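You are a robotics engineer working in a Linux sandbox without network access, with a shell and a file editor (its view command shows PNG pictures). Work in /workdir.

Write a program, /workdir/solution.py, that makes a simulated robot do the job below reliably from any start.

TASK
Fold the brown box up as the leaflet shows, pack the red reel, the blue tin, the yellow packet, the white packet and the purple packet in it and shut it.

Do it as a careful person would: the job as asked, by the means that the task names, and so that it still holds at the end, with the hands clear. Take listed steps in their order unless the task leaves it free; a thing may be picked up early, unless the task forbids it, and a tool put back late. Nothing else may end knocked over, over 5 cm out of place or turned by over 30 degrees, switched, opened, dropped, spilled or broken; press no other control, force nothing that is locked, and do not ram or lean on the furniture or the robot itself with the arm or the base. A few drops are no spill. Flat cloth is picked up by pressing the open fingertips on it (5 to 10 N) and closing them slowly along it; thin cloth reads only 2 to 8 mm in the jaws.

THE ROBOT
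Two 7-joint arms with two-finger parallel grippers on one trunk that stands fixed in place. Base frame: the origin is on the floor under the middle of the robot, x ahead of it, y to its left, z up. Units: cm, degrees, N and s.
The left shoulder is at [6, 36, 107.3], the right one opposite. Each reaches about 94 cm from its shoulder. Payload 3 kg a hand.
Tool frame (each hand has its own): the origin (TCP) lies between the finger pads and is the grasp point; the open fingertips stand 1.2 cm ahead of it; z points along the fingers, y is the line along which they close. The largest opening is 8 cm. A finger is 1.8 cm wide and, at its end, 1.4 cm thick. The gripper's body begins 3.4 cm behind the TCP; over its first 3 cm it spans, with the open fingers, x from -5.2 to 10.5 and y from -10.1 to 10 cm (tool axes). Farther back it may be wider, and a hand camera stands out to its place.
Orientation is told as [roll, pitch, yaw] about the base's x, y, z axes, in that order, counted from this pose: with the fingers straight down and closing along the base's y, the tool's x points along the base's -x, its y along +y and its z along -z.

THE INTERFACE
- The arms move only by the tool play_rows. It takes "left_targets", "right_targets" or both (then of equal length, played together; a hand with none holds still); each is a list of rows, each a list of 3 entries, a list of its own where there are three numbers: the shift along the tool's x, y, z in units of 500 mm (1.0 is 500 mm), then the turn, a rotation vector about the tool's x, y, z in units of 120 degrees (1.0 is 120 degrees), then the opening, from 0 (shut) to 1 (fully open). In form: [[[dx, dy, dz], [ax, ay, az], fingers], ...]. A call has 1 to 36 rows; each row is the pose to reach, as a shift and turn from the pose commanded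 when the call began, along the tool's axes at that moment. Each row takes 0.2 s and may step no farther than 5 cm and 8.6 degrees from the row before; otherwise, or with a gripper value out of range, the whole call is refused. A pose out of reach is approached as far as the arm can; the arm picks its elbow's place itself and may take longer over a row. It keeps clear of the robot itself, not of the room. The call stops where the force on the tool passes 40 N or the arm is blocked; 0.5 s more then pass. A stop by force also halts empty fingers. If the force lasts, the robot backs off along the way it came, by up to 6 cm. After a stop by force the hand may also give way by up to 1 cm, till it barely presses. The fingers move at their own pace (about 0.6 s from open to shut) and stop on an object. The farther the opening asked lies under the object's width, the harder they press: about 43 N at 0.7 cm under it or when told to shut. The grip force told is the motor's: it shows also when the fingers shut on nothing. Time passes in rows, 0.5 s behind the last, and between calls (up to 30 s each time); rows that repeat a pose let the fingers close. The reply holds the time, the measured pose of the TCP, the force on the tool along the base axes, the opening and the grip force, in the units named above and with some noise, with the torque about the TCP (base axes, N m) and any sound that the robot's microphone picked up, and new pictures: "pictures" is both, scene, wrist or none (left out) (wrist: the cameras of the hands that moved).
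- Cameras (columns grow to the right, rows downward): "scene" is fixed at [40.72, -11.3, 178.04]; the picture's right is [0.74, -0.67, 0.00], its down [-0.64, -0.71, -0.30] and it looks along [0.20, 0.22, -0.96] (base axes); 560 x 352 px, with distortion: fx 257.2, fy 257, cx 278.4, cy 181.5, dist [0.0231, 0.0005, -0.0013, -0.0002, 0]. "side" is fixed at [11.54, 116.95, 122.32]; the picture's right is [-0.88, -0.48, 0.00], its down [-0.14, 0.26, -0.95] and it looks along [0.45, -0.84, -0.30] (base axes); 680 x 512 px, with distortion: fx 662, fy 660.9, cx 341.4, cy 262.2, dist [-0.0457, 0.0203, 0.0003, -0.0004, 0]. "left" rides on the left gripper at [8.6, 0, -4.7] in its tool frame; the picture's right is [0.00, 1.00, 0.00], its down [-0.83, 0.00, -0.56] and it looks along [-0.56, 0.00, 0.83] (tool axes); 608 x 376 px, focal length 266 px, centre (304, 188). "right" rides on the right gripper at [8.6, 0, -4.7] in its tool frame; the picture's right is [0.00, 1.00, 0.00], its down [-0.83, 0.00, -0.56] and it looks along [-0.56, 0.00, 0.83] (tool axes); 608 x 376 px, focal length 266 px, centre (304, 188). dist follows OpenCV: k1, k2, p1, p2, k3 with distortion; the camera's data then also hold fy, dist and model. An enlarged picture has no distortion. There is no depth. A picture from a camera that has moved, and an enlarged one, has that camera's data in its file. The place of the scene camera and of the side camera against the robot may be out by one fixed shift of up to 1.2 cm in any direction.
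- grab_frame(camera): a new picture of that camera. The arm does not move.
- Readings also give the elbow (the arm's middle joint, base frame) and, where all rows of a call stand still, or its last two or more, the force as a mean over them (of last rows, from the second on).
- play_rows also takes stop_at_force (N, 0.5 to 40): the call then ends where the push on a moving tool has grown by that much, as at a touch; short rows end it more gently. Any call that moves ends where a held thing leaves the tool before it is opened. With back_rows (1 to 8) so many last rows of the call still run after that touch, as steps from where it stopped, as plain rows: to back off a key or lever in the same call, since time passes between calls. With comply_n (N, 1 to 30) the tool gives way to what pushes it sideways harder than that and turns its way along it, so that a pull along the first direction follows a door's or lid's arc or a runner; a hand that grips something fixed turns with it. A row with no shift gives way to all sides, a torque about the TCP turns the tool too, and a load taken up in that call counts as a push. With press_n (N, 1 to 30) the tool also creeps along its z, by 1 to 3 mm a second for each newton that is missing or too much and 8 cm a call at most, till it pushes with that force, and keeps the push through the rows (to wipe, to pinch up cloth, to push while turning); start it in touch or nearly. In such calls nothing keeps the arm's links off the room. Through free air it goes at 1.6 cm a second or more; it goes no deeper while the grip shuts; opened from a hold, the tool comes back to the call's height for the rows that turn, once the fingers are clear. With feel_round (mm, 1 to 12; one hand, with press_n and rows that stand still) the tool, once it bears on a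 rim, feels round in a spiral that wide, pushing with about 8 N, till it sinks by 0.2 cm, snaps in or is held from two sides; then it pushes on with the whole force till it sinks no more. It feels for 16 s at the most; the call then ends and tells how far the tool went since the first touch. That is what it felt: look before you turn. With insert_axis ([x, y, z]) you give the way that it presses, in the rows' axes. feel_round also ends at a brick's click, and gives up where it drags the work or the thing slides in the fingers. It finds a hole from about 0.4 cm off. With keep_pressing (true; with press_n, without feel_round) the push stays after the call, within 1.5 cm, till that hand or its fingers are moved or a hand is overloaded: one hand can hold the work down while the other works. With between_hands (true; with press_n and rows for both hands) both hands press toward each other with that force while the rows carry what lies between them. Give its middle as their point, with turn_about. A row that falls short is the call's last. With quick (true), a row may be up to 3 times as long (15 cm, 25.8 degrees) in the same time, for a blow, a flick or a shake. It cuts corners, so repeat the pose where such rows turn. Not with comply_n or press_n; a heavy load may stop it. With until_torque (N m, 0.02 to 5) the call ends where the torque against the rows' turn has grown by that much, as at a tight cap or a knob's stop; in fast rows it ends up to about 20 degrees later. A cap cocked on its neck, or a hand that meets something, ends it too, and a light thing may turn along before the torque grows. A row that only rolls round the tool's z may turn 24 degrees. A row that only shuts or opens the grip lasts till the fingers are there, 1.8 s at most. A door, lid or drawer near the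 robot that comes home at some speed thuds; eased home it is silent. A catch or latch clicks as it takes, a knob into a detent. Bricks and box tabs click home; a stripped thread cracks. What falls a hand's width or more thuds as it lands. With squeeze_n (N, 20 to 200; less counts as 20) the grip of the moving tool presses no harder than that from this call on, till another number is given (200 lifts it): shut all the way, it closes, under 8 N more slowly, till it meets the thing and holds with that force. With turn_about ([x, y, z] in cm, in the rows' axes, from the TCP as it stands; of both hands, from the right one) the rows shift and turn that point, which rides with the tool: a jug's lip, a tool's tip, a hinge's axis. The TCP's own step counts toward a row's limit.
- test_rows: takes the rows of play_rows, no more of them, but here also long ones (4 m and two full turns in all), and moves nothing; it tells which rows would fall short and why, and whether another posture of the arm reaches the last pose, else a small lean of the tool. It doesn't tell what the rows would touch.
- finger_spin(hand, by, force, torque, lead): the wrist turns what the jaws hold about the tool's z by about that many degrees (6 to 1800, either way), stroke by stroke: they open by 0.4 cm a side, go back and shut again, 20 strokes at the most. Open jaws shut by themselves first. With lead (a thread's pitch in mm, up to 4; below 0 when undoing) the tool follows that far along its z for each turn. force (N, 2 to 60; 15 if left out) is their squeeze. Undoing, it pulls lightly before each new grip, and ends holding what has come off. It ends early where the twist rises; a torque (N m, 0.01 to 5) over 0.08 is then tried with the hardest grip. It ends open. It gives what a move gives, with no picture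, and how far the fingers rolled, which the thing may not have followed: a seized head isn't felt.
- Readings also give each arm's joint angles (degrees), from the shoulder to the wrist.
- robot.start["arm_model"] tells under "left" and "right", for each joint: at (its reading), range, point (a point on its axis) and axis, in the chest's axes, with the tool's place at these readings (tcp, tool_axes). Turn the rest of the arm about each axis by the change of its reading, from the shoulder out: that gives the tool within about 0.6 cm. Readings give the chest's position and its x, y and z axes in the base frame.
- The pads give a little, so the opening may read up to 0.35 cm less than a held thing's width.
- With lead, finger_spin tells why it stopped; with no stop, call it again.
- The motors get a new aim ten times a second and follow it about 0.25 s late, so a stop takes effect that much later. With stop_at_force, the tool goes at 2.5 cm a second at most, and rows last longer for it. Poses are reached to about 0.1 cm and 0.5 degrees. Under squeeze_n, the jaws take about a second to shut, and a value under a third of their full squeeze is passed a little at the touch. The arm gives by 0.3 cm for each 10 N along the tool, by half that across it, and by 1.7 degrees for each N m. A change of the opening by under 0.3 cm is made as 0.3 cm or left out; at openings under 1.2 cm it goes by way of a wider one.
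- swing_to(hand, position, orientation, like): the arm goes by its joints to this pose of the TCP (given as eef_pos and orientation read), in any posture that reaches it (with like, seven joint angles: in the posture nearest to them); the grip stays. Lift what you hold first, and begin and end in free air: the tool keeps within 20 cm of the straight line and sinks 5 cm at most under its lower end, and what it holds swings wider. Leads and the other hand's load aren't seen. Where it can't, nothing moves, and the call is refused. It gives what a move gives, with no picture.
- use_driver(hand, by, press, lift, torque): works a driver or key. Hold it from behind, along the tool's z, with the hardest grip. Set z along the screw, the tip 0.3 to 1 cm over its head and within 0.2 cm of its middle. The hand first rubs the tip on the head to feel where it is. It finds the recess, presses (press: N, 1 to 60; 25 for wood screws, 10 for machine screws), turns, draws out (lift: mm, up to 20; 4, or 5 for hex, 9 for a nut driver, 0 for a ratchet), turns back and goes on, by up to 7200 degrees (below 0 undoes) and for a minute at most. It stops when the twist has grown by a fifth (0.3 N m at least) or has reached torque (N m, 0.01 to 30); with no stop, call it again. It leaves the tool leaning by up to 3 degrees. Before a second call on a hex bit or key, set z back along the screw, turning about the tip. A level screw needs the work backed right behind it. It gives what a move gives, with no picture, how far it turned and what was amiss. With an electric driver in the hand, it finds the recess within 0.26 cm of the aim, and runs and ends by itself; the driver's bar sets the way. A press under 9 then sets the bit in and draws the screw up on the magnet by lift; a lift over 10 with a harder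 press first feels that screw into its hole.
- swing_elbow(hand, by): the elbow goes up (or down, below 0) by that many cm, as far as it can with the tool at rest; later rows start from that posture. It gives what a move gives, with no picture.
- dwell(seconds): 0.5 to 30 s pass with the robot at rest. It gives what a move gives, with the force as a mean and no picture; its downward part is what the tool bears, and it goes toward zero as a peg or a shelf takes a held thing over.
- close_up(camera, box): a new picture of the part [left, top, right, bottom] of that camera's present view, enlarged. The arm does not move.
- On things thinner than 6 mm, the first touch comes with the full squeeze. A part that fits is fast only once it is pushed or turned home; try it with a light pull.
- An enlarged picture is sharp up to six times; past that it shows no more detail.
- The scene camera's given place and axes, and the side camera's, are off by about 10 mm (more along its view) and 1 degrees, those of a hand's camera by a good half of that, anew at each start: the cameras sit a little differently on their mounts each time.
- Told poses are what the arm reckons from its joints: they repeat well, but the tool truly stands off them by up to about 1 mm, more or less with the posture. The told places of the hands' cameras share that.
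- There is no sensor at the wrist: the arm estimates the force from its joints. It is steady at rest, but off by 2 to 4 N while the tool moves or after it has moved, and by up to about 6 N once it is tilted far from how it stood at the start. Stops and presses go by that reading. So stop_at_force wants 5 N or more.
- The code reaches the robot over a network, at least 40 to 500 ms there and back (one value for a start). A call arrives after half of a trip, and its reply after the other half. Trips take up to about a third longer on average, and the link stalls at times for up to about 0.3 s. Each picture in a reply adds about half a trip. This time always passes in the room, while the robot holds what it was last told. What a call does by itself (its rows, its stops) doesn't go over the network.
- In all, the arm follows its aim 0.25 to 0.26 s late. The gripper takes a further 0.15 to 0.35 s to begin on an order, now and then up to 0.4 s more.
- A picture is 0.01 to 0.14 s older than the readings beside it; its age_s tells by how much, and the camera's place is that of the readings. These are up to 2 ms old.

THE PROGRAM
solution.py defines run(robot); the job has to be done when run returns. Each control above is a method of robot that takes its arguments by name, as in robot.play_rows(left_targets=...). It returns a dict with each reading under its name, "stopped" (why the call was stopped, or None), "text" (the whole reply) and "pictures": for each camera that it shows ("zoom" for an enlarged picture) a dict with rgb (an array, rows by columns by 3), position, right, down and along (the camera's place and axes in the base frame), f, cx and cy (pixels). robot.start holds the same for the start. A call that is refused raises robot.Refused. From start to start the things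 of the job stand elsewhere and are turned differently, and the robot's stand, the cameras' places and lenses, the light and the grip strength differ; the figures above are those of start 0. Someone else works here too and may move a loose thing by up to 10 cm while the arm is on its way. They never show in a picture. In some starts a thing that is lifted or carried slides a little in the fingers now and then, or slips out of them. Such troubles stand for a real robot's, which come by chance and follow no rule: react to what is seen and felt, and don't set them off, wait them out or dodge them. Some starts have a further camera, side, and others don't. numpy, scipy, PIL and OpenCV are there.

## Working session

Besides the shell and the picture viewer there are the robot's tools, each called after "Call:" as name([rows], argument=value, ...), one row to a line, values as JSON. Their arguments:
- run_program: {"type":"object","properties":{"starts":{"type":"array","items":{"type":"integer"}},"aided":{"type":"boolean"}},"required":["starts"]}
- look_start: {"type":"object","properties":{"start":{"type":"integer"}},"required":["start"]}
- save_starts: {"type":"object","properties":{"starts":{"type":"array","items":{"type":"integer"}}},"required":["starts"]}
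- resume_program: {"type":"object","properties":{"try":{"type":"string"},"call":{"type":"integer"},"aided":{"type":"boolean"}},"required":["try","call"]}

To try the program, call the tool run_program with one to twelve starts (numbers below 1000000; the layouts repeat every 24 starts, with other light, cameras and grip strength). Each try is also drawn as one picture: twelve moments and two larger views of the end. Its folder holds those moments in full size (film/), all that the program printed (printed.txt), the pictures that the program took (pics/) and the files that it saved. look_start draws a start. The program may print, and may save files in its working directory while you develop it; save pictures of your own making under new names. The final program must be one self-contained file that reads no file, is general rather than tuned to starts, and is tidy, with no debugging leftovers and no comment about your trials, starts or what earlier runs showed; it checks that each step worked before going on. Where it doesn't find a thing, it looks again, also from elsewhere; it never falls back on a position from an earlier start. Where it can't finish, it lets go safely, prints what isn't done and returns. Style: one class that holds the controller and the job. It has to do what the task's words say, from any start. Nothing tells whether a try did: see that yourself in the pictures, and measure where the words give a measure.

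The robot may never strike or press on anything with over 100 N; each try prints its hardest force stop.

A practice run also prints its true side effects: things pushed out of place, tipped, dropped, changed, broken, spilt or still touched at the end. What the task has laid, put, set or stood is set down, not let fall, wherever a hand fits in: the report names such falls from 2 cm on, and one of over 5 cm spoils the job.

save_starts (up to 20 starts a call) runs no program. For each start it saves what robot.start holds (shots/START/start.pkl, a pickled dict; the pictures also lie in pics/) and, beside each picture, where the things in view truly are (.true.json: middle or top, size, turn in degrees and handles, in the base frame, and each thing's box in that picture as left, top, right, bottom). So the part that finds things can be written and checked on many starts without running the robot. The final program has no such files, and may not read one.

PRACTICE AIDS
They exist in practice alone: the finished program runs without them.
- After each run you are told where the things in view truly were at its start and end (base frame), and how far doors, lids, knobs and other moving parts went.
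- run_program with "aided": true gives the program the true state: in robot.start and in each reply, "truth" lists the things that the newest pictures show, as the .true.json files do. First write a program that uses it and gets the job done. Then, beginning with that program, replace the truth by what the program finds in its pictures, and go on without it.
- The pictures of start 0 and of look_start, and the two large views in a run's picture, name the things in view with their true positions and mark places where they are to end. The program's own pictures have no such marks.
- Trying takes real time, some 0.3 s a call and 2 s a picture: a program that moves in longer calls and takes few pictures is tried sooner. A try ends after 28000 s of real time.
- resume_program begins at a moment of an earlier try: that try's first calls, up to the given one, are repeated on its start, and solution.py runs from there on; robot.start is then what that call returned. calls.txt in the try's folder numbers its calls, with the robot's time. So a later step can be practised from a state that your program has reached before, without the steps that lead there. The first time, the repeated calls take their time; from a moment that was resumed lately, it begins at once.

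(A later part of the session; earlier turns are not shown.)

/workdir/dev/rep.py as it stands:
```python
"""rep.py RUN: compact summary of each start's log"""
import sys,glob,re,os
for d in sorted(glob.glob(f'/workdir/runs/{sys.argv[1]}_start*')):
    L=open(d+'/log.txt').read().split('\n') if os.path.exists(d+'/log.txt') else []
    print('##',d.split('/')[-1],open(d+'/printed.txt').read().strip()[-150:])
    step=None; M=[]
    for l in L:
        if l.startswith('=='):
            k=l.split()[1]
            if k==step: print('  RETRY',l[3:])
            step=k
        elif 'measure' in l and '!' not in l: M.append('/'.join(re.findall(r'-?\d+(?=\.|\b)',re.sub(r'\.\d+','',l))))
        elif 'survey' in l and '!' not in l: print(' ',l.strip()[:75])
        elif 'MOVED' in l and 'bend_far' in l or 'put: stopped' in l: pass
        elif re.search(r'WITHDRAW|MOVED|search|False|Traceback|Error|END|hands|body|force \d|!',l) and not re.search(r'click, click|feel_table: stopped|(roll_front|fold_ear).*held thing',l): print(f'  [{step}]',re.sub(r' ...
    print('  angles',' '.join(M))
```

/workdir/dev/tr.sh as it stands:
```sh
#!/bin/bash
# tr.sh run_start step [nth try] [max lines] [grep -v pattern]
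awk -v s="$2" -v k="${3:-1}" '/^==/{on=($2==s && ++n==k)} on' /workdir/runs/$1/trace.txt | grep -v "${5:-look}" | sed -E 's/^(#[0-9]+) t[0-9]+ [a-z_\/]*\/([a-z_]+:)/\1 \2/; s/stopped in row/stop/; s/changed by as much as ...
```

Call:
run_program(starts=[124,125,128,129,130,131,132,133], aided=true)

```text
start 124: the program ran to its end; ended at 1453 s after 596 calls; force stops 1, the hardest at 40 N; side effects: none; picture: runs/084_start124/film.png
truly, at the start (base frame, cm): brown box middle [64.2, 3.2, 74.1], turned 161.0 degrees; red reel middle [55.6, 26.4, 74.9], turned 90.0 degrees; brown box inside top [64.2, 3.0, 74.3], turned 161.0 degrees; blue tin middle [66.7, 38.0, 74.9], turned -33.0 degrees; yellow packet middle [91.9, 35.4, 74.9], turned -98.0 degrees; white packet middle [78.7, -37.1, 74.8], turned -37.0 degrees; purple packet middle [69.5, -40.9, 74.9], turned 125.0 degrees; brown box inner wall middle [69.9, 19.5, 74.1], turned to -0.0 degrees (shut 90.0, open 0.0); brown box wall top middle [68.9, 16.7, 74.1], turned to -0.0 degrees (shut 90.0, open 0.0); brown box right front ear middle [55.8, 18.0, 74.1], turned to -0.0 degrees (shut 90.0, open 0.0); brown box front wall middle [68.0, 13.9, 74.1], turned to -0.0 degrees (shut 90.0, open 0.0); brown box right lid wing middle [45.7, -14.2, 74.1], turned to 0.0 degrees (shut 90.0, open 0.0); brown box lid middle [57.0, -17.7, 74.1], turned to 0.0 degrees (shut 90.0, open 0.0); brown box lid flap middle [53.6, -27.5, 74.1], turned to 0.0 degrees (shut 90.0, open 0.0); brown box back wall middle [60.5, -7.5, 74.1], turned to -0.0 degrees (shut 90.0, open 0.0); brown box right back ear middle [48.5, -3.2, 74.1], turned to 0.0 degrees (shut 90.0, open 0.0)
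truly, at the end (base frame, cm): brown box middle [57.5, 5.1, 74.1], turned -179.0 degrees; red reel middle [61.8, 0.7, 75.2], turned 51.0 degrees; brown box inside top [57.5, 4.9, 74.3], turned -179.0 degrees; blue tin middle [53.1, 0.3, 75.2], turned -137.0 degrees; yellow packet middle [51.7, 7.9, 75.2], turned -88.0 degrees; white packet middle [56.2, 6.9, 75.1], turned 92.0 degrees; purple packet middle [62.7, 8.2, 75.2], turned -88.0 degrees; brown box wall top middle [57.3, 13.5, 79.5], turned to 87.2 degrees (shut 90.0, open 0.0); brown box lid flap middle [57.3, 12.6, 77.3], turned to 87.7 degrees (shut 90.0, open 0.0); brown box front wall middle [57.3, 13.8, 76.8], turned to 89.5 degrees (shut 90.0, open 0.0); brown box inner wall middle [57.3, 13.1, 76.9], turned to 92.0 degrees (shut 90.0, open 0.0); brown box left front ear middle [64.5, 13.6, 76.8], turned to 89.6 degrees (shut 90.0, open 0.0); brown box right front ear middle [50.1, 13.3, 76.8], turned to 89.6 degrees (shut 90.0, open 0.0); brown box lid middle [57.5, 4.4, 79.5], turned to 92.0 degrees (shut 90.0, open 0.0); brown box left lid wing middle [67.0, 5.0, 77.4], turned to 94.7 degrees (shut 90.0, open 0.0); brown box left side middle [67.6, 5.3, 76.8], turned to 90.0 degrees (shut 90.0, open 0.0)
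truly, parts that move: brown box inner wall turns from 90 (shut) to 0 (open) degrees: -0 at the start, -0 to 109.5 on the way, 92 at the end; brown box wall top turns from 90 (shut) to 0 (open) degrees: -0 at the start, -0 to 98.3 on the way, 87.2 at the end; brown box right front ear turns from 90 (shut) to 0 (open) degrees: -0 at the start, -24.6 to 144.2 on the way, 89.6 at the end; brown box front wall turns from 90 (shut) to 0 (open) degrees: -0 at the start, -0.5 to 90.6 on the way, 89.5 at the end; brown box right lid wing turns from 90 (shut) to 0 (open) degrees: 0 at the start, 0 to 160.2 on the way, 94.3 at the end; brown box lid turns from 90 (shut) to 0 (open) degrees: 0 at the start, -2.6 to 92 on the way, 92 at the end; brown box lid flap turns from 90 (shut) to 0 (open) degrees: 0 at the start, 0 to 133.9 on the way, 87.7 at the end; brown box back wall turns from 90 (shut) to 0 (open) degrees: -0 at the start, -0 to 90.6 on the way, 87.9 at the end
The box is folded, packed and shut.

start 125: the program ran to its end; ended at 1251 s after 465 calls; force stops 0; side effects: none; picture: runs/084_start125/film.png
truly, at the start (base frame, cm): brown box middle [62.3, -7.5, 74.1], turned -164.0 degrees; red reel middle [76.2, 18.7, 74.9], turned -156.0 degrees; brown box inside top [62.4, -7.7, 74.3], turned -164.0 degrees; blue tin middle [85.2, 23.3, 74.9], turned -127.0 degrees; yellow packet middle [54.5, 33.5, 74.9], turned 17.0 degrees; white packet middle [73.6, -56.6, 74.8], turned -136.0 degrees; purple packet middle [61.2, -57.3, 74.9], turned -104.0 degrees; brown box right back ear middle [53.0, -21.8, 74.1], turned to 0.0 degrees (shut 90.0, open 0.0); brown box inner wall middle [57.6, 9.1, 74.1], turned to -0.0 degrees (shut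 90.0, open 0.0); brown box right lid wing middle [57.1, -32.3, 74.1], turned to 0.0 degrees (shut 90.0, open 0.0); brown box wall top middle [58.4, 6.3, 74.1], turned to -0.0 degrees (shut 90.0, open 0.0); brown box left front ear middle [71.6, 6.8, 74.1], turned to -0.0 degrees (shut 90.0, open 0.0); brown box front wall middle [59.2, 3.4, 74.1], turned to -0.0 degrees (shut 90.0, open 0.0); brown box right side middle [50.0, -11.0, 74.1], turned to 0.0 degrees (shut 90.0, open 0.0); brown box back wall middle [65.4, -18.4, 74.1], turned to -0.0 degrees (shut 90.0, open 0.0); brown box lid middle [68.3, -28.8, 74.1], turned to 0.0 degrees (shut 90.0, open 0.0)
truly, at the end (base frame, cm): brown box middle [57.4, 2.8, 74.1], turned -180.0 degrees; red reel middle [61.5, -1.7, 75.2], turned 178.0 degrees; brown box inside top [57.4, 2.6, 74.3], turned -180.0 degrees; blue tin middle [52.9, -1.8, 75.2], turned -171.0 degrees; yellow packet middle [51.7, 5.8, 75.2], turned -89.0 degrees; white packet middle [56.1, 4.7, 75.1], turned -89.0 degrees; purple packet middle [62.7, 5.8, 75.2], turned -89.0 degrees; brown box wall top middle [57.3, 11.2, 79.5], turned to 88.4 degrees (shut 90.0, open 0.0); brown box lid flap middle [57.3, 10.3, 77.3], turned to 87.6 degrees (shut 90.0, open 0.0); brown box front wall middle [57.3, 11.5, 76.8], turned to 89.5 degrees (shut 90.0, open 0.0); brown box inner wall middle [57.3, 10.8, 76.9], turned to 90.8 degrees (shut 90.0, open 0.0); brown box left front ear middle [64.5, 11.2, 76.8], turned to 89.6 degrees (shut 90.0, open 0.0); brown box right front ear middle [50.2, 11.1, 76.7], turned to 89.6 degrees (shut 90.0, open 0.0); brown box lid middle [57.4, 2.1, 79.5], turned to 92.1 degrees (shut 90.0, open 0.0); brown box left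 lid wing middle [66.9, 2.5, 77.4], turned to 96.1 degrees (shut 90.0, open 0.0); brown box left side middle [67.5, 2.9, 76.8], turned to 90.4 degrees (shut 90.0, open 0.0)
truly, parts that move: brown box right back ear turns from 90 (shut) to 0 (open) degrees: 0 at the start, -25 to 161.9 on the way, 90.5 at the end; brown box inner wall turns from 90 (shut) to 0 (open) degrees: -0 at the start, -0 to 109.8 on the way, 90.8 at the end; brown box right lid wing turns from 90 (shut) to 0 (open) degrees: 0 at the start, 0 to 162.9 on the way, 96 at the end; brown box wall top turns from 90 (shut) to 0 (open) degrees: -0 at the start, -0 to 98.2 on the way, 88.4 at the end; brown box left front ear turns from 90 (shut) to 0 (open) degrees: -0 at the start, -24.3 to 144 on the way, 89.6 at the end; brown box front wall turns from 90 (shut) to 0 (open) degrees: -0 at the start, -0.2 to 90.7 on the way, 89.5 at the end; brown box right side turns from 90 (shut) to 0 (open) degrees: 0 at the start, 0 to 145.3 on the way, 91.1 at the end; brown box back wall turns from 90 (shut) to 0 (open) degrees: -0 at the start, -0.1 to 90.7 on the way, 87.8 at the end
The box is folded, packed and shut.

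start 128: the program ran to its end; ended at 1215 s after 486 calls; force stops 1, the hardest at 40 N; side effects: none; picture: runs/084_start128/film.png
truly, at the start (base frame, cm): brown box middle [61.9, 3.7, 74.1], turned -153.0 degrees; red reel middle [60.6, 33.4, 74.9], turned -113.0 degrees; brown box inside top [62.0, 3.6, 74.3], turned -153.0 degrees; blue tin middle [72.0, 31.1, 74.9], turned 172.0 degrees; yellow packet middle [79.8, 27.8, 74.9], turned 117.0 degrees; white packet middle [53.6, -22.0, 74.8], turned -155.0 degrees; purple packet middle [59.4, -37.6, 74.9], turned -49.0 degrees; brown box right lid wing middle [61.5, -21.6, 74.1], turned to 0.0 degrees (shut 90.0, open 0.0); brown box right back ear middle [55.5, -12.1, 74.1], turned to 0.0 degrees (shut 90.0, open 0.0); brown box lid middle [71.8, -16.1, 74.1], turned to 0.0 degrees (shut 90.0, open 0.0); brown box lid flap middle [76.5, -25.3, 74.1], turned to 0.0 degrees (shut 90.0, open 0.0); brown box back wall middle [67.0, -6.4, 74.1], turned to -0.0 degrees (shut 90.0, open 0.0); brown box right side middle [50.4, -2.0, 74.1], turned to 0.0 degrees (shut 90.0, open 0.0); brown box inner wall middle [54.1, 19.1, 74.1], turned to -0.0 degrees (shut 90.0, open 0.0); brown box left lid wing middle [82.5, -11.1, 74.1], turned to 0.0 degrees (shut 90.0, open 0.0); brown box wall top middle [55.4, 16.5, 74.1], turned to -0.0 degrees (shut 90.0, open 0.0)
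truly, at the end (base frame, cm): brown box middle [57.6, 3.0, 74.1], turned -180.0 degrees; red reel middle [61.7, -1.6, 75.2], turned -153.0 degrees; brown box inside top [57.6, 2.8, 74.3], turned -180.0 degrees; blue tin middle [53.1, -1.8, 75.2], turned 131.0 degrees; yellow packet middle [51.9, 5.7, 75.2], turned 90.0 degrees; white packet middle [56.4, 4.8, 75.1], turned -89.0 degrees; purple packet middle [63.1, 6.1, 75.2], turned -89.0 degrees; brown box wall top middle [57.6, 11.3, 79.5], turned to 87.7 degrees (shut 90.0, open 0.0); brown box lid flap middle [57.6, 10.5, 77.3], turned to 87.6 degrees (shut 90.0, open 0.0); brown box front wall middle [57.6, 11.6, 76.8], turned to 89.5 degrees (shut 90.0, open 0.0); brown box inner wall middle [57.6, 10.9, 76.9], turned to 91.5 degrees (shut 90.0, open 0.0); brown box left front ear middle [64.8, 11.3, 76.8], turned to 89.6 degrees (shut 90.0, open 0.0); brown box right front ear middle [50.4, 11.3, 76.8], turned to 89.6 degrees (shut 90.0, open 0.0); brown box lid middle [57.6, 2.3, 79.5], turned to 92.1 degrees (shut 90.0, open 0.0); brown box left lid wing middle [67.1, 2.7, 77.4], turned to 96.0 degrees (shut 90.0, open 0.0); brown box left side middle [67.8, 3.0, 76.8], turned to 89.7 degrees (shut 90.0, open 0.0)
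truly, parts that move: brown box right lid wing turns from 90 (shut) to 0 (open) degrees: 0 at the start, 0 to 160.9 on the way, 94.6 at the end; brown box right back ear turns from 90 (shut) to 0 (open) degrees: 0 at the start, -25.7 to 163.1 on the way, 90.5 at the end; brown box lid turns from 90 (shut) to 0 (open) degrees: 0 at the start, -1.7 to 92.1 on the way, 92.1 at the end; brown box lid flap turns from 90 (shut) to 0 (open) degrees: 0 at the start, 0 to 135.2 on the way, 87.6 at the end; brown box back wall turns from 90 (shut) to 0 (open) degrees: -0 at the start, -0 to 90.6 on the way, 87.6 at the end; brown box right side turns from 90 (shut) to 0 (open) degrees: 0 at the start, 0 to 145.5 on the way, 90.1 at the end; brown box inner wall turns from 90 (shut) to 0 (open) degrees: -0 at the start, -0 to 109 on the way, 91.5 at the end; brown box left lid wing turns from 90 (shut) to 0 (open) degrees: 0 at the start, 0 to 163.4 on the way, 96 at the end
The box is folded, packed and shut.

start 129: the program ran to its end; ended at 1243 s after 516 calls; force stops 2, the hardest at 40 N; side effects: none; picture: runs/084_start129/film.png
truly, at the start (base frame, cm): brown box middle [66.5, 3.1, 74.1], turned 153.0 degrees; red reel middle [76.9, 34.7, 74.9], turned -82.0 degrees; brown box inside top [66.4, 2.9, 74.3], turned 153.0 degrees; blue tin middle [93.0, 42.9, 74.9], turned 72.0 degrees; yellow packet middle [64.1, 34.8, 74.9], turned -116.0 degrees; white packet middle [90.7, -40.4, 74.8], turned -73.0 degrees; purple packet middle [64.8, -38.2, 74.9], turned -97.0 degrees; brown box left lid wing middle [66.8, -22.3, 74.1], turned to 0.0 degrees (shut 90.0, open 0.0); brown box lid middle [56.5, -16.6, 74.1], turned to -0.0 degrees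 (shut 90.0, open 0.0); brown box left back ear middle [72.8, -12.7, 74.1], turned to 0.0 degrees (shut 90.0, open 0.0); brown box lid flap middle [51.8, -25.9, 74.1], turned to 0.0 degrees (shut 90.0, open 0.0); brown box back wall middle [61.3, -7.0, 74.1], turned to -0.0 degrees (shut 90.0, open 0.0); brown box left side middle [77.9, -2.7, 74.1], turned to 0.0 degrees (shut 90.0, open 0.0); brown box right lid wing middle [45.8, -11.6, 74.1], turned to 0.0 degrees (shut 90.0, open 0.0); brown box right back ear middle [50.0, -1.1, 74.1], turned to 0.0 degrees (shut 90.0, open 0.0); brown box right side middle [55.0, 8.9, 74.1], turned to 0.0 degrees (shut 90.0, open 0.0)
truly, at the end (base frame, cm): brown box middle [62.5, 2.5, 74.1], turned -180.0 degrees; red reel middle [66.8, -2.2, 75.2], turned -122.0 degrees; brown box inside top [62.5, 2.4, 74.3], turned -180.0 degrees; blue tin middle [58.0, -2.4, 75.2], turned 27.0 degrees; yellow packet middle [56.8, 5.5, 75.2], turned -91.0 degrees; white packet middle [61.3, 4.2, 75.1], turned 89.0 degrees; purple packet middle [67.8, 5.5, 75.2], turned -90.0 degrees; brown box wall top middle [62.5, 10.9, 79.5], turned to 88.9 degrees (shut 90.0, open 0.0); brown box lid flap middle [62.5, 10.1, 77.3], turned to 87.7 degrees (shut 90.0, open 0.0); brown box front wall middle [62.5, 11.2, 76.8], turned to 89.5 degrees (shut 90.0, open 0.0); brown box inner wall middle [62.5, 10.5, 76.9], turned to 90.4 degrees (shut 90.0, open 0.0); brown box left front ear middle [69.7, 10.9, 76.8], turned to 89.6 degrees (shut 90.0, open 0.0); brown box right front ear middle [55.3, 10.8, 76.8], turned to 89.6 degrees (shut 90.0, open 0.0); brown box lid middle [62.5, 1.8, 79.5], turned to 92.0 degrees (shut 90.0, open 0.0); brown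 box left lid wing middle [72.0, 2.2, 77.4], turned to 95.4 degrees (shut 90.0, open 0.0); brown box left side middle [72.7, 2.6, 76.8], turned to 90.6 degrees (shut 90.0, open 0.0)
truly, parts that move: brown box left lid wing turns from 90 (shut) to 0 (open) degrees: 0 at the start, 0 to 162.1 on the way, 95.4 at the end; brown box lid turns from 90 (shut) to 0 (open) degrees: -0 at the start, -2.2 to 92 on the way, 92 at the end; brown box left back ear turns from 90 (shut) to 0 (open) degrees: 0 at the start, -25.6 to 163 on the way, 95.2 at the end; brown box lid flap turns from 90 (shut) to 0 (open) degrees: 0 at the start, 0 to 133.7 on the way, 87.7 at the end; brown box back wall turns from 90 (shut) to 0 (open) degrees: -0 at the start, -0 to 90.6 on the way, 87.6 at the end; brown box left side turns from 90 (shut) to 0 (open) degrees: 0 at the start, 0 to 145.5 on the way, 90.6 at the end; brown box right lid wing turns from 90 (shut) to 0 (open) degrees: 0 at the start, 0 to 162.7 on the way, 95.7 at the end; brown box right back ear turns from 90 (shut) to 0 (open) degrees: 0 at the start, -24.6 to 163.2 on the way, 90.7 at the end
The box is folded, packed and shut.

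start 130: the program ran to its end; ended at 1224 s after 491 calls; force stops 0; side effects: none; picture: runs/084_start130/film.png
truly, at the start (base frame, cm): brown box middle [62.7, 7.9, 74.1], turned 167.0 degrees; red reel middle [82.7, 36.8, 74.9], turned -134.0 degrees; brown box inside top [62.6, 7.8, 74.3], turned 167.0 degrees; blue tin middle [65.1, 38.9, 74.9], turned 79.0 degrees; yellow packet middle [60.3, 51.4, 74.9], turned 111.0 degrees; white packet middle [59.3, -43.6, 74.8], turned -60.0 degrees; purple packet middle [80.1, -14.3, 74.9], turned -37.0 degrees; brown box lid middle [57.6, -13.6, 74.1], turned to 0.0 degrees (shut 90.0, open 0.0); brown box lid flap middle [55.2, -23.7, 74.1], turned to 0.0 degrees (shut 90.0, open 0.0); brown box right lid wing middle [46.0, -11.2, 74.1], turned to 0.0 degrees (shut 90.0, open 0.0); brown box left lid wing middle [68.9, -16.6, 74.1], turned to 0.0 degrees (shut 90.0, open 0.0); brown box back wall middle [60.1, -3.1, 74.1], turned to -0.0 degrees (shut 90.0, open 0.0); brown box inner wall middle [66.7, 24.7, 74.1], turned to -0.0 degrees (shut 90.0, open 0.0); brown box right front ear middle [52.8, 21.8, 74.1], turned to -0.0 degrees (shut 90.0, open 0.0); brown box wall top middle [66.0, 21.9, 74.1], turned to -0.0 degrees (shut 90.0, open 0.0); brown box right back ear middle [47.6, -0.1, 74.1], turned to 0.0 degrees (shut 90.0, open 0.0)
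truly, at the end (base frame, cm): brown box middle [57.2, 5.2, 74.1], turned 180.0 degrees; red reel middle [61.4, 0.7, 75.2], turned -174.0 degrees; brown box inside top [57.2, 5.1, 74.3], turned 180.0 degrees; blue tin middle [52.8, 0.5, 75.2], turned 36.0 degrees; yellow packet middle [51.6, 8.1, 75.2], turned 90.0 degrees; white packet middle [56.0, 7.1, 75.1], turned 90.0 degrees; purple packet middle [62.5, 8.2, 75.2], turned 90.0 degrees; brown box wall top middle [57.2, 13.6, 79.5], turned to 88.7 degrees (shut 90.0, open 0.0); brown box lid flap middle [57.2, 12.8, 77.4], turned to 87.8 degrees (shut 90.0, open 0.0); brown box front wall middle [57.2, 13.9, 76.8], turned to 89.5 degrees (shut 90.0, open 0.0); brown box inner wall middle [57.2, 13.2, 76.9], turned to 90.5 degrees (shut 90.0, open 0.0); brown box left front ear middle [64.4, 13.6, 76.8], turned to 89.6 degrees (shut 90.0, open 0.0); brown box right front ear middle [50.0, 13.6, 76.8], turned to 89.6 degrees (shut 90.0, open 0.0); brown box lid middle [57.2, 4.5, 79.5], turned to 91.8 degrees (shut 90.0, open 0.0); brown box left lid wing middle [66.7, 4.9, 77.5], turned to 94.7 degrees (shut 90.0, open 0.0); brown box left side middle [67.3, 5.2, 76.8], turned to 90.1 degrees (shut 90.0, open 0.0)
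truly, parts that move: brown box lid turns from 90 (shut) to 0 (open) degrees: 0 at the start, -1.6 to 91.9 on the way, 91.8 at the end; brown box lid flap turns from 90 (shut) to 0 (open) degrees: 0 at the start, 0 to 134.3 on the way, 87.8 at the end; brown box right lid wing turns from 90 (shut) to 0 (open) degrees: 0 at the start, 0 to 160.8 on the way, 94.5 at the end; brown box left lid wing turns from 90 (shut) to 0 (open) degrees: 0 at the start, 0 to 160.9 on the way, 94.7 at the end; brown box back wall turns from 90 (shut) to 0 (open) degrees: -0 at the start, -0 to 90.6 on the way, 87.7 at the end; brown box inner wall turns from 90 (shut) to 0 (open) degrees: -0 at the start, -0 to 108.7 on the way, 90.5 at the end; brown box right front ear turns from 90 (shut) to 0 (open) degrees: -0 at the start, -23.6 to 143.7 on the way, 89.6 at the end; brown box wall top turns from 90 (shut) to 0 (open) degrees: -0 at the start, -0 to 98.2 on the way, 88.7 at the end
The box is folded, packed and shut.

start 131: the program ran to its end; ended at 1321 s after 505 calls; force stops 0; side effects: none; picture: runs/084_start131/film.png
truly, at the start (base frame, cm): brown box middle [64.5, 11.7, 74.1], turned 176.0 degrees; red reel middle [70.8, 39.1, 74.9], turned 61.0 degrees; brown box inside top [64.5, 11.5, 74.3], turned 176.0 degrees; blue tin middle [50.8, 50.3, 74.9], turned -101.0 degrees; yellow packet middle [84.8, 42.5, 74.9], turned 101.0 degrees; white packet middle [73.2, -29.2, 74.8], turned -129.0 degrees; purple packet middle [55.2, -41.6, 74.9], turned 6.0 degrees; brown box lid flap middle [62.5, -20.7, 74.1], turned to 0.0 degrees (shut 90.0, open 0.0); brown box lid middle [63.2, -10.4, 74.1], turned to 0.0 degrees (shut 90.0, open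 0.0); brown box left lid wing middle [74.9, -11.4, 74.1], turned to 0.0 degrees (shut 90.0, open 0.0); brown box right front ear middle [52.5, 23.7, 74.1], turned to -0.0 degrees (shut 90.0, open 0.0); brown box right lid wing middle [51.4, -10.0, 74.1], turned to 0.0 degrees (shut 90.0, open 0.0); brown box back wall middle [63.8, 0.4, 74.1], turned to -0.0 degrees (shut 90.0, open 0.0); brown box inner wall middle [65.6, 28.9, 74.1], turned to -0.0 degrees (shut 90.0, open 0.0); brown box left back ear middle [76.6, -0.3, 74.1], turned to 0.0 degrees (shut 90.0, open 0.0); brown box wall top middle [65.4, 26.0, 74.1], turned to -0.0 degrees (shut 90.0, open 0.0)
truly, at the end (base frame, cm): brown box middle [57.9, 7.0, 74.1], turned -179.0 degrees; red reel middle [62.2, 2.5, 75.2], turned 8.0 degrees; brown box inside top [57.9, 6.8, 74.3], turned -179.0 degrees; blue tin middle [53.5, 2.2, 75.2], turned -143.0 degrees; yellow packet middle [52.2, 9.7, 75.2], turned 91.0 degrees; white packet middle [56.6, 8.8, 75.1], turned 91.0 degrees; purple packet middle [63.1, 10.0, 75.2], turned 92.0 degrees; brown box wall top middle [57.7, 15.4, 79.5], turned to 88.5 degrees (shut 90.0, open 0.0); brown box lid flap middle [57.7, 14.5, 77.4], turned to 87.9 degrees (shut 90.0, open 0.0); brown box front wall middle [57.6, 15.7, 76.8], turned to 89.5 degrees (shut 90.0, open 0.0); brown box inner wall middle [57.7, 15.0, 76.9], turned to 90.7 degrees (shut 90.0, open 0.0); brown box left front ear middle [64.9, 15.5, 76.8], turned to 89.6 degrees (shut 90.0, open 0.0); brown box right front ear middle [50.5, 15.2, 76.8], turned to 89.6 degrees (shut 90.0, open 0.0); brown box lid middle [57.9, 6.3, 79.5], turned to 91.8 degrees (shut 90.0, open 0.0); brown box left lid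 wing middle [67.4, 6.9, 77.5], turned to 95.6 degrees (shut 90.0, open 0.0); brown box left side middle [68.0, 7.3, 76.8], turned to 90.3 degrees (shut 90.0, open 0.0)
truly, parts that move: brown box lid flap turns from 90 (shut) to 0 (open) degrees: 0 at the start, 0 to 134.7 on the way, 87.9 at the end; brown box lid turns from 90 (shut) to 0 (open) degrees: 0 at the start, -1.7 to 91.8 on the way, 91.8 at the end; brown box left lid wing turns from 90 (shut) to 0 (open) degrees: 0 at the start, 0 to 162 on the way, 95.6 at the end; brown box right front ear turns from 90 (shut) to 0 (open) degrees: -0 at the start, -23.8 to 146.7 on the way, 89.6 at the end; brown box right lid wing turns from 90 (shut) to 0 (open) degrees: 0 at the start, 0 to 161.6 on the way, 95.3 at the end; brown box back wall turns from 90 (shut) to 0 (open) degrees: -0 at the start, -0 to 90.6 on the way, 87.9 at the end; brown box inner wall turns from 90 (shut) to 0 (open) degrees: -0 at the start, -0 to 108.9 on the way, 90.7 at the end; brown box left back ear turns from 90 (shut) to 0 (open) degrees: 0 at the start, -25.4 to 160.8 on the way, 93.2 at the end
The box is folded, packed and shut.

start 132: the program ran to its end; ended at 1360 s after 507 calls; force stops 0; side effects: none; picture: runs/084_start132/film.png
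truly, at the start (base frame, cm): brown box middle [64.2, 13.2, 74.1], turned -165.0 degrees; red reel middle [84.5, 26.2, 74.9], turned 49.0 degrees; brown box inside top [64.3, 13.0, 74.3], turned -165.0 degrees; blue tin middle [78.5, 42.3, 74.9], turned 65.0 degrees; yellow packet middle [63.8, 41.1, 74.9], turned 60.0 degrees; white packet middle [75.9, -33.2, 74.8], turned 137.0 degrees; purple packet middle [67.2, -46.8, 74.9], turned -180.0 degrees; brown box right lid wing middle [58.6, -11.5, 74.1], turned to 0.0 degrees (shut 90.0, open 0.0); brown box inner wall middle [59.8, 29.9, 74.1], turned to -0.0 degrees (shut 90.0, open 0.0); brown box lid middle [69.9, -8.2, 74.1], turned to 0.0 degrees (shut 90.0, open 0.0); brown box wall top middle [60.5, 27.0, 74.1], turned to -0.0 degrees (shut 90.0, open 0.0); brown box right front ear middle [49.0, 20.8, 74.1], turned to -0.0 degrees (shut 90.0, open 0.0); brown box lid flap middle [72.5, -18.2, 74.1], turned to 0.0 degrees (shut 90.0, open 0.0); brown box front wall middle [61.3, 24.2, 74.1], turned to -0.0 degrees (shut 90.0, open 0.0); brown box right back ear middle [54.7, -1.0, 74.1], turned to 0.0 degrees (shut 90.0, open 0.0); brown box back wall middle [67.1, 2.3, 74.1], turned to -0.0 degrees (shut 90.0, open 0.0)
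truly, at the end (base frame, cm): brown box middle [57.3, 7.0, 74.1], turned 180.0 degrees; red reel middle [61.5, 2.3, 75.2], turned 9.0 degrees; brown box inside top [57.3, 6.8, 74.3], turned 180.0 degrees; blue tin middle [52.6, 2.5, 75.2], turned 52.0 degrees; yellow packet middle [51.5, 10.0, 75.2], turned 90.0 degrees; white packet middle [55.9, 8.7, 75.1], turned -90.0 degrees; purple packet middle [62.7, 9.8, 75.2], turned -91.0 degrees; brown box wall top middle [57.3, 15.3, 79.5], turned to 88.2 degrees (shut 90.0, open 0.0); brown box lid flap middle [57.3, 14.5, 77.4], turned to 87.8 degrees (shut 90.0, open 0.0); brown box front wall middle [57.3, 15.6, 76.8], turned to 89.5 degrees (shut 90.0, open 0.0); brown box inner wall middle [57.3, 14.9, 76.9], turned to 91.0 degrees (shut 90.0, open 0.0); brown box left front ear middle [64.5, 15.2, 76.8], turned to 89.6 degrees (shut 90.0, open 0.0); brown box right front ear middle [50.2, 15.4, 76.8], turned to 89.6 degrees (shut 90.0, open 0.0); brown box lid middle [57.3, 6.3, 79.5], turned to 91.9 degrees (shut 90.0, open 0.0); brown box left lid wing middle [66.8, 6.5, 77.5], turned to 95.3 degrees (shut 90.0, open 0.0); brown box left side middle [67.4, 6.9, 76.8], turned to 90.3 degrees (shut 90.0, open 0.0)
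truly, parts that move: brown box right lid wing turns from 90 (shut) to 0 (open) degrees: 0 at the start, 0 to 162.7 on the way, 95.9 at the end; brown box inner wall turns from 90 (shut) to 0 (open) degrees: -0 at the start, -0 to 109.6 on the way, 91 at the end; brown box lid turns from 90 (shut) to 0 (open) degrees: 0 at the start, -2 to 91.9 on the way, 91.9 at the end; brown box wall top turns from 90 (shut) to 0 (open) degrees: -0 at the start, -0 to 98.2 on the way, 88.2 at the end; brown box right front ear turns from 90 (shut) to 0 (open) degrees: -0 at the start, -24.9 to 146 on the way, 89.6 at the end; brown box lid flap turns from 90 (shut) to 0 (open) degrees: 0 at the start, 0 to 133.8 on the way, 87.8 at the end; brown box front wall turns from 90 (shut) to 0 (open) degrees: -0 at the start, -0 to 90.7 on the way, 89.5 at the end; brown box right back ear turns from 90 (shut) to 0 (open) degrees: 0 at the start, -24.8 to 161 on the way, 90.3 at the end
The box is folded, packed and shut.

start 133: the program ran to its end; ended at 1561 s after 556 calls; force stops 0; side effects: none; picture: runs/084_start133/film.png
truly, at the start (base frame, cm): brown box middle [67.5, -7.8, 74.1], turned 161.0 degrees; red reel middle [56.0, 31.1, 74.9], turned -145.0 degrees; brown box inside top [67.4, -7.9, 74.3], turned 161.0 degrees; blue tin middle [65.7, 26.3, 74.9], turned -126.0 degrees; yellow packet middle [82.6, 18.7, 74.9], turned -12.0 degrees; white packet middle [70.5, -48.4, 74.8], turned -119.0 degrees; purple packet middle [93.1, -41.9, 74.9], turned 47.0 degrees; brown box right front ear middle [59.0, 7.0, 74.1], turned to -0.0 degrees (shut 90.0, open 0.0); brown box right lid wing middle [49.1, -25.3, 74.1], turned to 0.0 degrees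 (shut 90.0, open 0.0); brown box right back ear middle [51.7, -14.3, 74.1], turned to 0.0 degrees (shut 90.0, open 0.0); brown box right side middle [55.3, -3.6, 74.1], turned to 0.0 degrees (shut 90.0, open 0.0); brown box inner wall middle [73.0, 8.6, 74.1], turned to -0.0 degrees (shut 90.0, open 0.0); brown box wall top middle [72.1, 5.8, 74.1], turned to -0.0 degrees (shut 90.0, open 0.0); brown box lid middle [60.4, -28.7, 74.1], turned to 0.0 degrees (shut 90.0, open 0.0); brown box back wall middle [63.8, -18.5, 74.1], turned to -0.0 degrees (shut 90.0, open 0.0); brown box front wall middle [71.1, 3.0, 74.1], turned to -0.0 degrees (shut 90.0, open 0.0)
truly, at the end (base frame, cm): brown box middle [57.7, 7.2, 74.1], turned -180.0 degrees; red reel middle [61.9, 2.9, 75.2], turned 175.0 degrees; brown box inside top [57.7, 7.0, 74.3], turned -180.0 degrees; blue tin middle [53.3, 2.5, 75.2], turned -170.0 degrees; yellow packet middle [51.9, 10.3, 75.2], turned -89.0 degrees; white packet middle [56.4, 9.4, 75.1], turned 91.0 degrees; purple packet middle [62.9, 10.7, 75.2], turned 91.0 degrees; brown box wall top middle [57.6, 15.5, 79.5], turned to 88.9 degrees (shut 90.0, open 0.0); brown box lid flap middle [57.6, 14.7, 77.3], turned to 87.7 degrees (shut 90.0, open 0.0); brown box front wall middle [57.6, 15.8, 76.8], turned to 89.5 degrees (shut 90.0, open 0.0); brown box inner wall middle [57.6, 15.1, 76.9], turned to 90.3 degrees (shut 90.0, open 0.0); brown box left front ear middle [64.8, 15.6, 76.8], turned to 89.6 degrees (shut 90.0, open 0.0); brown box right front ear middle [50.4, 15.4, 76.8], turned to 89.6 degrees (shut 90.0, open 0.0); brown box lid middle [57.7, 6.5, 79.5], turned to 92.0 degrees (shut 90.0, open 0.0); brown box left lid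 wing middle [67.2, 6.9, 77.4], turned to 95.6 degrees (shut 90.0, open 0.0); brown box left side middle [67.8, 7.2, 76.8], turned to 90.5 degrees (shut 90.0, open 0.0)
truly, parts that move: brown box right front ear turns from 90 (shut) to 0 (open) degrees: -0 at the start, -25.3 to 144.1 on the way, 89.6 at the end; brown box right lid wing turns from 90 (shut) to 0 (open) degrees: 0 at the start, 0 to 163 on the way, 96.4 at the end; brown box right back ear turns from 90 (shut) to 0 (open) degrees: 0 at the start, -25.3 to 161.7 on the way, 90.8 at the end; brown box right side turns from 90 (shut) to 0 (open) degrees: 0 at the start, 0 to 145.3 on the way, 90 at the end; brown box inner wall turns from 90 (shut) to 0 (open) degrees: -0 at the start, -0 to 101.8 on the way, 90.3 at the end; brown box wall top turns from 90 (shut) to 0 (open) degrees: -0 at the start, -0 to 98.3 on the way, 88.9 at the end; brown box lid turns from 90 (shut) to 0 (open) degrees: 0 at the start, -1.7 to 92 on the way, 92 at the end; brown box back wall turns from 90 (shut) to 0 (open) degrees: -0 at the start, -0 to 90.6 on the way, 87.9 at the end
The box is folded, packed and shut.
```

```bash
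cd /workdir && python3 dev/rep.py 084 | grep -v "survey\|force 3\|lay_out/rock$\|END\|angles" | cut -c1-150; for d in runs/084_start*; do r=$(basename $d); for k in 1 2; do echo "$r.$k: $(W=250 dev/tr.sh $r 20 $k 40 | grep "shut:" | sed -n '2,3p' | sed -E 's/.*shut:[0-9]+ //; s/w6.[0-9] e[0-9]+ //' | tr '\n' '|')" | cut -c1-210; done; done
```

```text
## 084_start124 The box is folded, packed and shut.
  [None] FAULTS ! abort 4
  [3] #99 ! fold_side/crease: stopped in row 29 (right hand): passed its limit at 40 N
  [3] #102 WITHDRAW a hand was stopped ['fold', 'fold_side', 'crease', 'go2', 'go', 'move']
  RETRY 3 fold the near side (call 108, t 263)
  [15] #391 WITHDRAW the thing slipped out of the fingers ['pack', 'bring', 'put', 'go2', 'go', 'move']
  [15] #402 look_inside blue tin False [ 50.28   1.92 179.96] [63.6, 27.9, 74.9] -64.0 0 score 0.17 [0. 0.]
  [15] search blue tin
  [15] #415 WITHDRAW the thing slipped out of the fingers ['pack', 'bring', 'put', 'go2', 'go', 'move']
  [15] #426 look_inside blue tin False [ 50.28   1.92 180.01] [62.4, 24.5, 74.9] -96.0 0 score 0.18 [0. 0.]
  [15] search blue tin
  [18] #501 WITHDRAW the thing slipped out of the fingers ['pack', 'bring', 'put', 'go2', 'go', 'move']
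  [18] #512 look_inside purple packet False [ 50.28   1.89 179.99] [69.4, -40.9, 74.9] 167.0 0 score 0.16 [0. 0.]
  [18] search purple packet
  [20] #544 WITHDRAW injected ['attempt', 'f', 'fold', 'shut', 'go2']
  [20] #548 MOVED brown box [50.2, 2.2, 74.1] -> [50.2, 4.5, 74.1] in withdraw/withdraw/lift
  RETRY 20 shut the box (call 550, t 1344)
## 084_start125 The box is folded, packed and shut.
  [None] FAULTS ! abort 0
## 084_start128 The box is folded, packed and shut.
  [None] FAULTS ! abort 0
  [1] #28 ! clear_table/lay_out/stow/slide: stopped in row 8 (right hand): passed its limit at 40 N
  [1] #31 WITHDRAW a hand was stopped ['lay_out', 'stow', 'slide', 'go2', 'go', 'move']
  RETRY 1 lay the blank out (call 36, t 71)
## 084_start129 The box is folded, packed and shut.
  [None] FAULTS ! abort 0
  [1] #69 ! clear_table/stow/slide: stopped in row 8 (right hand): passed its limit at 40 N
  [1] #72 WITHDRAW a hand was stopped ['clear_table', 'stow', 'slide', 'go2', 'go', 'move']
  RETRY 1 lay the blank out (call 77, t 165)
  [6] #176 ! fold_ear: stopped in row 4 (left hand): passed its limit at 40 N
  [6] #179 WITHDRAW a hand was stopped ['f', 'fold', 'fold_ear', 'go2', 'go', 'move']
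  RETRY 6 fold the far back ear (call 185, t 408)
## 084_start130 The box is folded, packed and shut.
  [None] FAULTS ! abort 4
  [20] #438 WITHDRAW injected ['attempt', 'f', 'fold', 'shut', 'go2']
  [20] #442 MOVED brown box [49.9, 2.3, 74.1] -> [49.8, 4.3, 74.1] in withdraw/withdraw/lift
  RETRY 20 shut the box (call 444, t 1117)
## 084_start131 The box is folded, packed and shut.
  [None] FAULTS ! abort 4
  [14] #326 MOVED red reel [70.8, 39.1, 74.9] -> [73.4, 45.6, 74.9] in pack/bring/pick
  [14] #327 ! pack/bring/pick: stopped in row 6 (left hand): changed by as much as was asked
  [14] #327 WITHDRAW something is in the way of the red reel ['pack', 'bring', 'pick']
  [14] #338 look_inside red reel False [ 50.32   1.97 180.12] [73.5, 45.7, 74.9] 63.0 0 score 0.04 [0. 0.]
  [14] search red reel
  [20] #453 WITHDRAW injected ['attempt', 'f', 'fold', 'shut', 'go2']
  [20] #457 MOVED brown box [50.3, 2.1, 74.1] -> [50.3, 6.0, 74.1] in withdraw/withdraw/lift
  RETRY 20 shut the box (call 459, t 1207)
## 084_start132 The box is folded, packed and shut.
  [None] FAULTS ! abort 4
  [15] #347 MOVED blue tin [78.5, 42.3, 74.9] -> [71.5, 48.5, 74.9] in pack/bring/pick
  [15] #350 WITHDRAW the blue tin isn't in the fingers ['pack', 'bring', 'pick', 'check_grip']
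  [15] #361 look_inside blue tin False [ 50.2    1.85 180.07] [71.5, 48.5, 74.9] 65.0 0 score 0.17 [0. 0.]
  [15] search blue tin
  [20] #455 WITHDRAW injected ['attempt', 'f', 'fold', 'shut', 'go2']
  [20] #459 MOVED brown box [50.2, 2.1, 74.1] -> [50.0, 6.3, 74.1] in withdraw/withdraw/lift
  RETRY 20 shut the box (call 461, t 1243)
## 084_start133 The box is folded, packed and shut.
  [None] FAULTS ! abort 4
  [15] #376 WITHDRAW the thing slipped out of the fingers ['pack', 'bring', 'put', 'go2', 'go', 'move']
  [15] #387 look_inside blue tin False [ 50.37   2.04 179.95] [65.4, 26.1, 74.9] -126.0 0 score 0.17 [0. 0.]
  [15] search blue tin
  [15] #399 ! pack/bring/pick/lift: stopped in row 3 (left hand): the held thing left the tool
  [15] #399 WITHDRAW the thing slipped out of the fingers ['pack', 'bring', 'pick', 'lift', 'move']
  [15] #410 look_inside blue tin False [ 50.35   2.04 179.93] [65.3, 26.1, 74.9] -126.0 0 score 0.17 [0. 0.]
  [15] search blue tin
  [20] #504 WITHDRAW injected ['attempt', 'f', 'fold', 'shut', 'go2']
  [20] #508 MOVED brown box [50.3, 2.4, 74.1] -> [50.3, 6.3, 74.1] in withdraw/withdraw/lift
  RETRY 20 shut the box (call 510, t 1437)
084_start124.1: R(-0.1,14.4,7.5) F-1,1,1 B50.3,1.9,74.1,-180,0 BaWa=61 Li=2|R(-0.1,5.2,8.1) F-1,3,1 B50.3,2.2,74.1,180,0 BaWa=91 Li=52|
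084_start124.2: R(-0.1,13.8,7.8) F-1,0,1 BaWa=51|R(-0.1,5.2,8.3) F-2,1,1 B50.2,4.5,74.1,180,0 BaWa=91 Li=52|
084_start125.1: R(-0.1,14.4,7.6) F2,2,-5 BaWa=61 Li=2|R(-0.1,5.3,8.1) F3,4,-2 B50.1,2.2,74.1,180,0 BaWa=91 Li=52 WaTo=88|
084_start125.2: 
084_start128.1: R(0.0,14.4,7.7) F1,2,1 B50.1,2.2,74.1,180,0 BaWa=61 Li=2|R(-0.1,5.2,8.3) F2,2,1 B50.2,2.4,74.1,180,0 BaWa=91 Li=52|
084_start128.2: 
084_start129.1: R(0.1,14.4,7.6) F-1,1,2 B55.2,1.7,74.1,-180,0 BaWa=61 Li=2|R(0.1,5.1,8.3) F-1,2,4 B55.2,2.0,74.1,-180,0 BaWa=91 Li=52|
084_start129.2: 
084_start130.1: R(-0.1,14.5,7.6) F-3,3,-1 B50.0,1.9,74.1,-179,0 BaWa=61 Li=2|R(-0.1,5.4,8.0) F-2,4,0 B49.9,2.2,74.1,-180,0 BaWa=91 lBaEa=95 Li=52|
084_start130.2: R(-0.1,13.7,7.7) F-3,2,-2 BaWa=51|R(-0.1,5.2,8.2) F-3,4,0 B49.7,4.5,74.1,-180,0 BaWa=91 Li=53|
084_start131.1: R(0.1,14.4,7.7) F1,1,1 BaWa=61 Li=2|R(0.1,5.2,8.3) F-1,2,1 B50.4,2.1,74.1,-179,0 BaWa=91 Li=52|
084_start131.2: R(-0.1,13.8,7.6) F-1,1,2 BaWa=50|R(-0.2,5.3,8.1) F-1,2,1 B50.4,6.2,74.1,-180,0 BaWa=91 Li=54|
084_start132.1: R(-0.0,14.5,7.6) F-1,-1,0 BaWa=61 Li=2|R(0.0,5.3,8.2) F0,2,1 B50.2,2.0,74.1,-180,0 BaWa=91 Li=52|
084_start132.2: R(0.0,13.8,7.7) F0,0,-1 BaWa=50|R(0.0,5.2,8.2) F0,3,0 B50.0,6.4,74.1,180,0 BaWa=91 Li=52|
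084_start133.1: R(-0.1,14.4,7.6) F0,3,2 B50.4,2.1,74.1,180,0 BaWa=61 Li=2|R(-0.1,5.2,8.2) F0,5,1 B50.3,2.4,74.1,180,0 BaWa=91 Li=52|
084_start133.2: R(-0.0,13.8,7.7) F-1,3,3 BaWa=50|R(-0.0,5.2,8.2) F-1,2,1 B50.3,6.5,74.1,180,0 BaWa=91 Li=53|
```

```bash
cd /workdir && cp -r dev/src dev/src084 && python3 dev/build.py final && wc solution.py && awk 'length>100' solution.py | wc -l && (python3 -m pyflakes solution.py || true) && cat dev/build.py
```

```text
 1550  8784 77148 solution.py
0
#!/usr/bin/env python3
"""build.py [final | key=value ...]: first= last= trace=a,b dump=0 guard=0 resume=run:index extra=file"""
import sys,glob,zlib,base64,pickle
src=''.join(open(f).read() for f in sorted(glob.glob('/workdir/dev/src/*.py')))
if 'final' not in sys.argv:
    o=dict(a.split('=') for a in sys.argv[1:]); state=None; first=int(o.get('first',0))
    if 'resume' in o:
        r,i=o['resume'].split(':'); raw=open(f'/workdir/runs/{r}/state{int(i):02d}.pkl','rb').read(); n,first,_=pickle.loads(raw); print('resume',r,'call',n); state=base64.b64encode(zlib.compress(raw)).decode()
    src+=open('/workdir/dev/wrap.py').read()+f"FIRST,LAST,TRACE,DUMP,GUARD={first},{o.get('last')},{[t for t in o.get('trace','').split(',') if t]},{o.get('dump',1)},{o.get('guard',0)}\nSTATE={state!r}\n"
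    if 'extra' in o: src+=open(o['extra']).read()
open('/workdir/solution.py','w').write(src); compile(src,'solution.py','exec')
python3.13: No module named pyflakes
```

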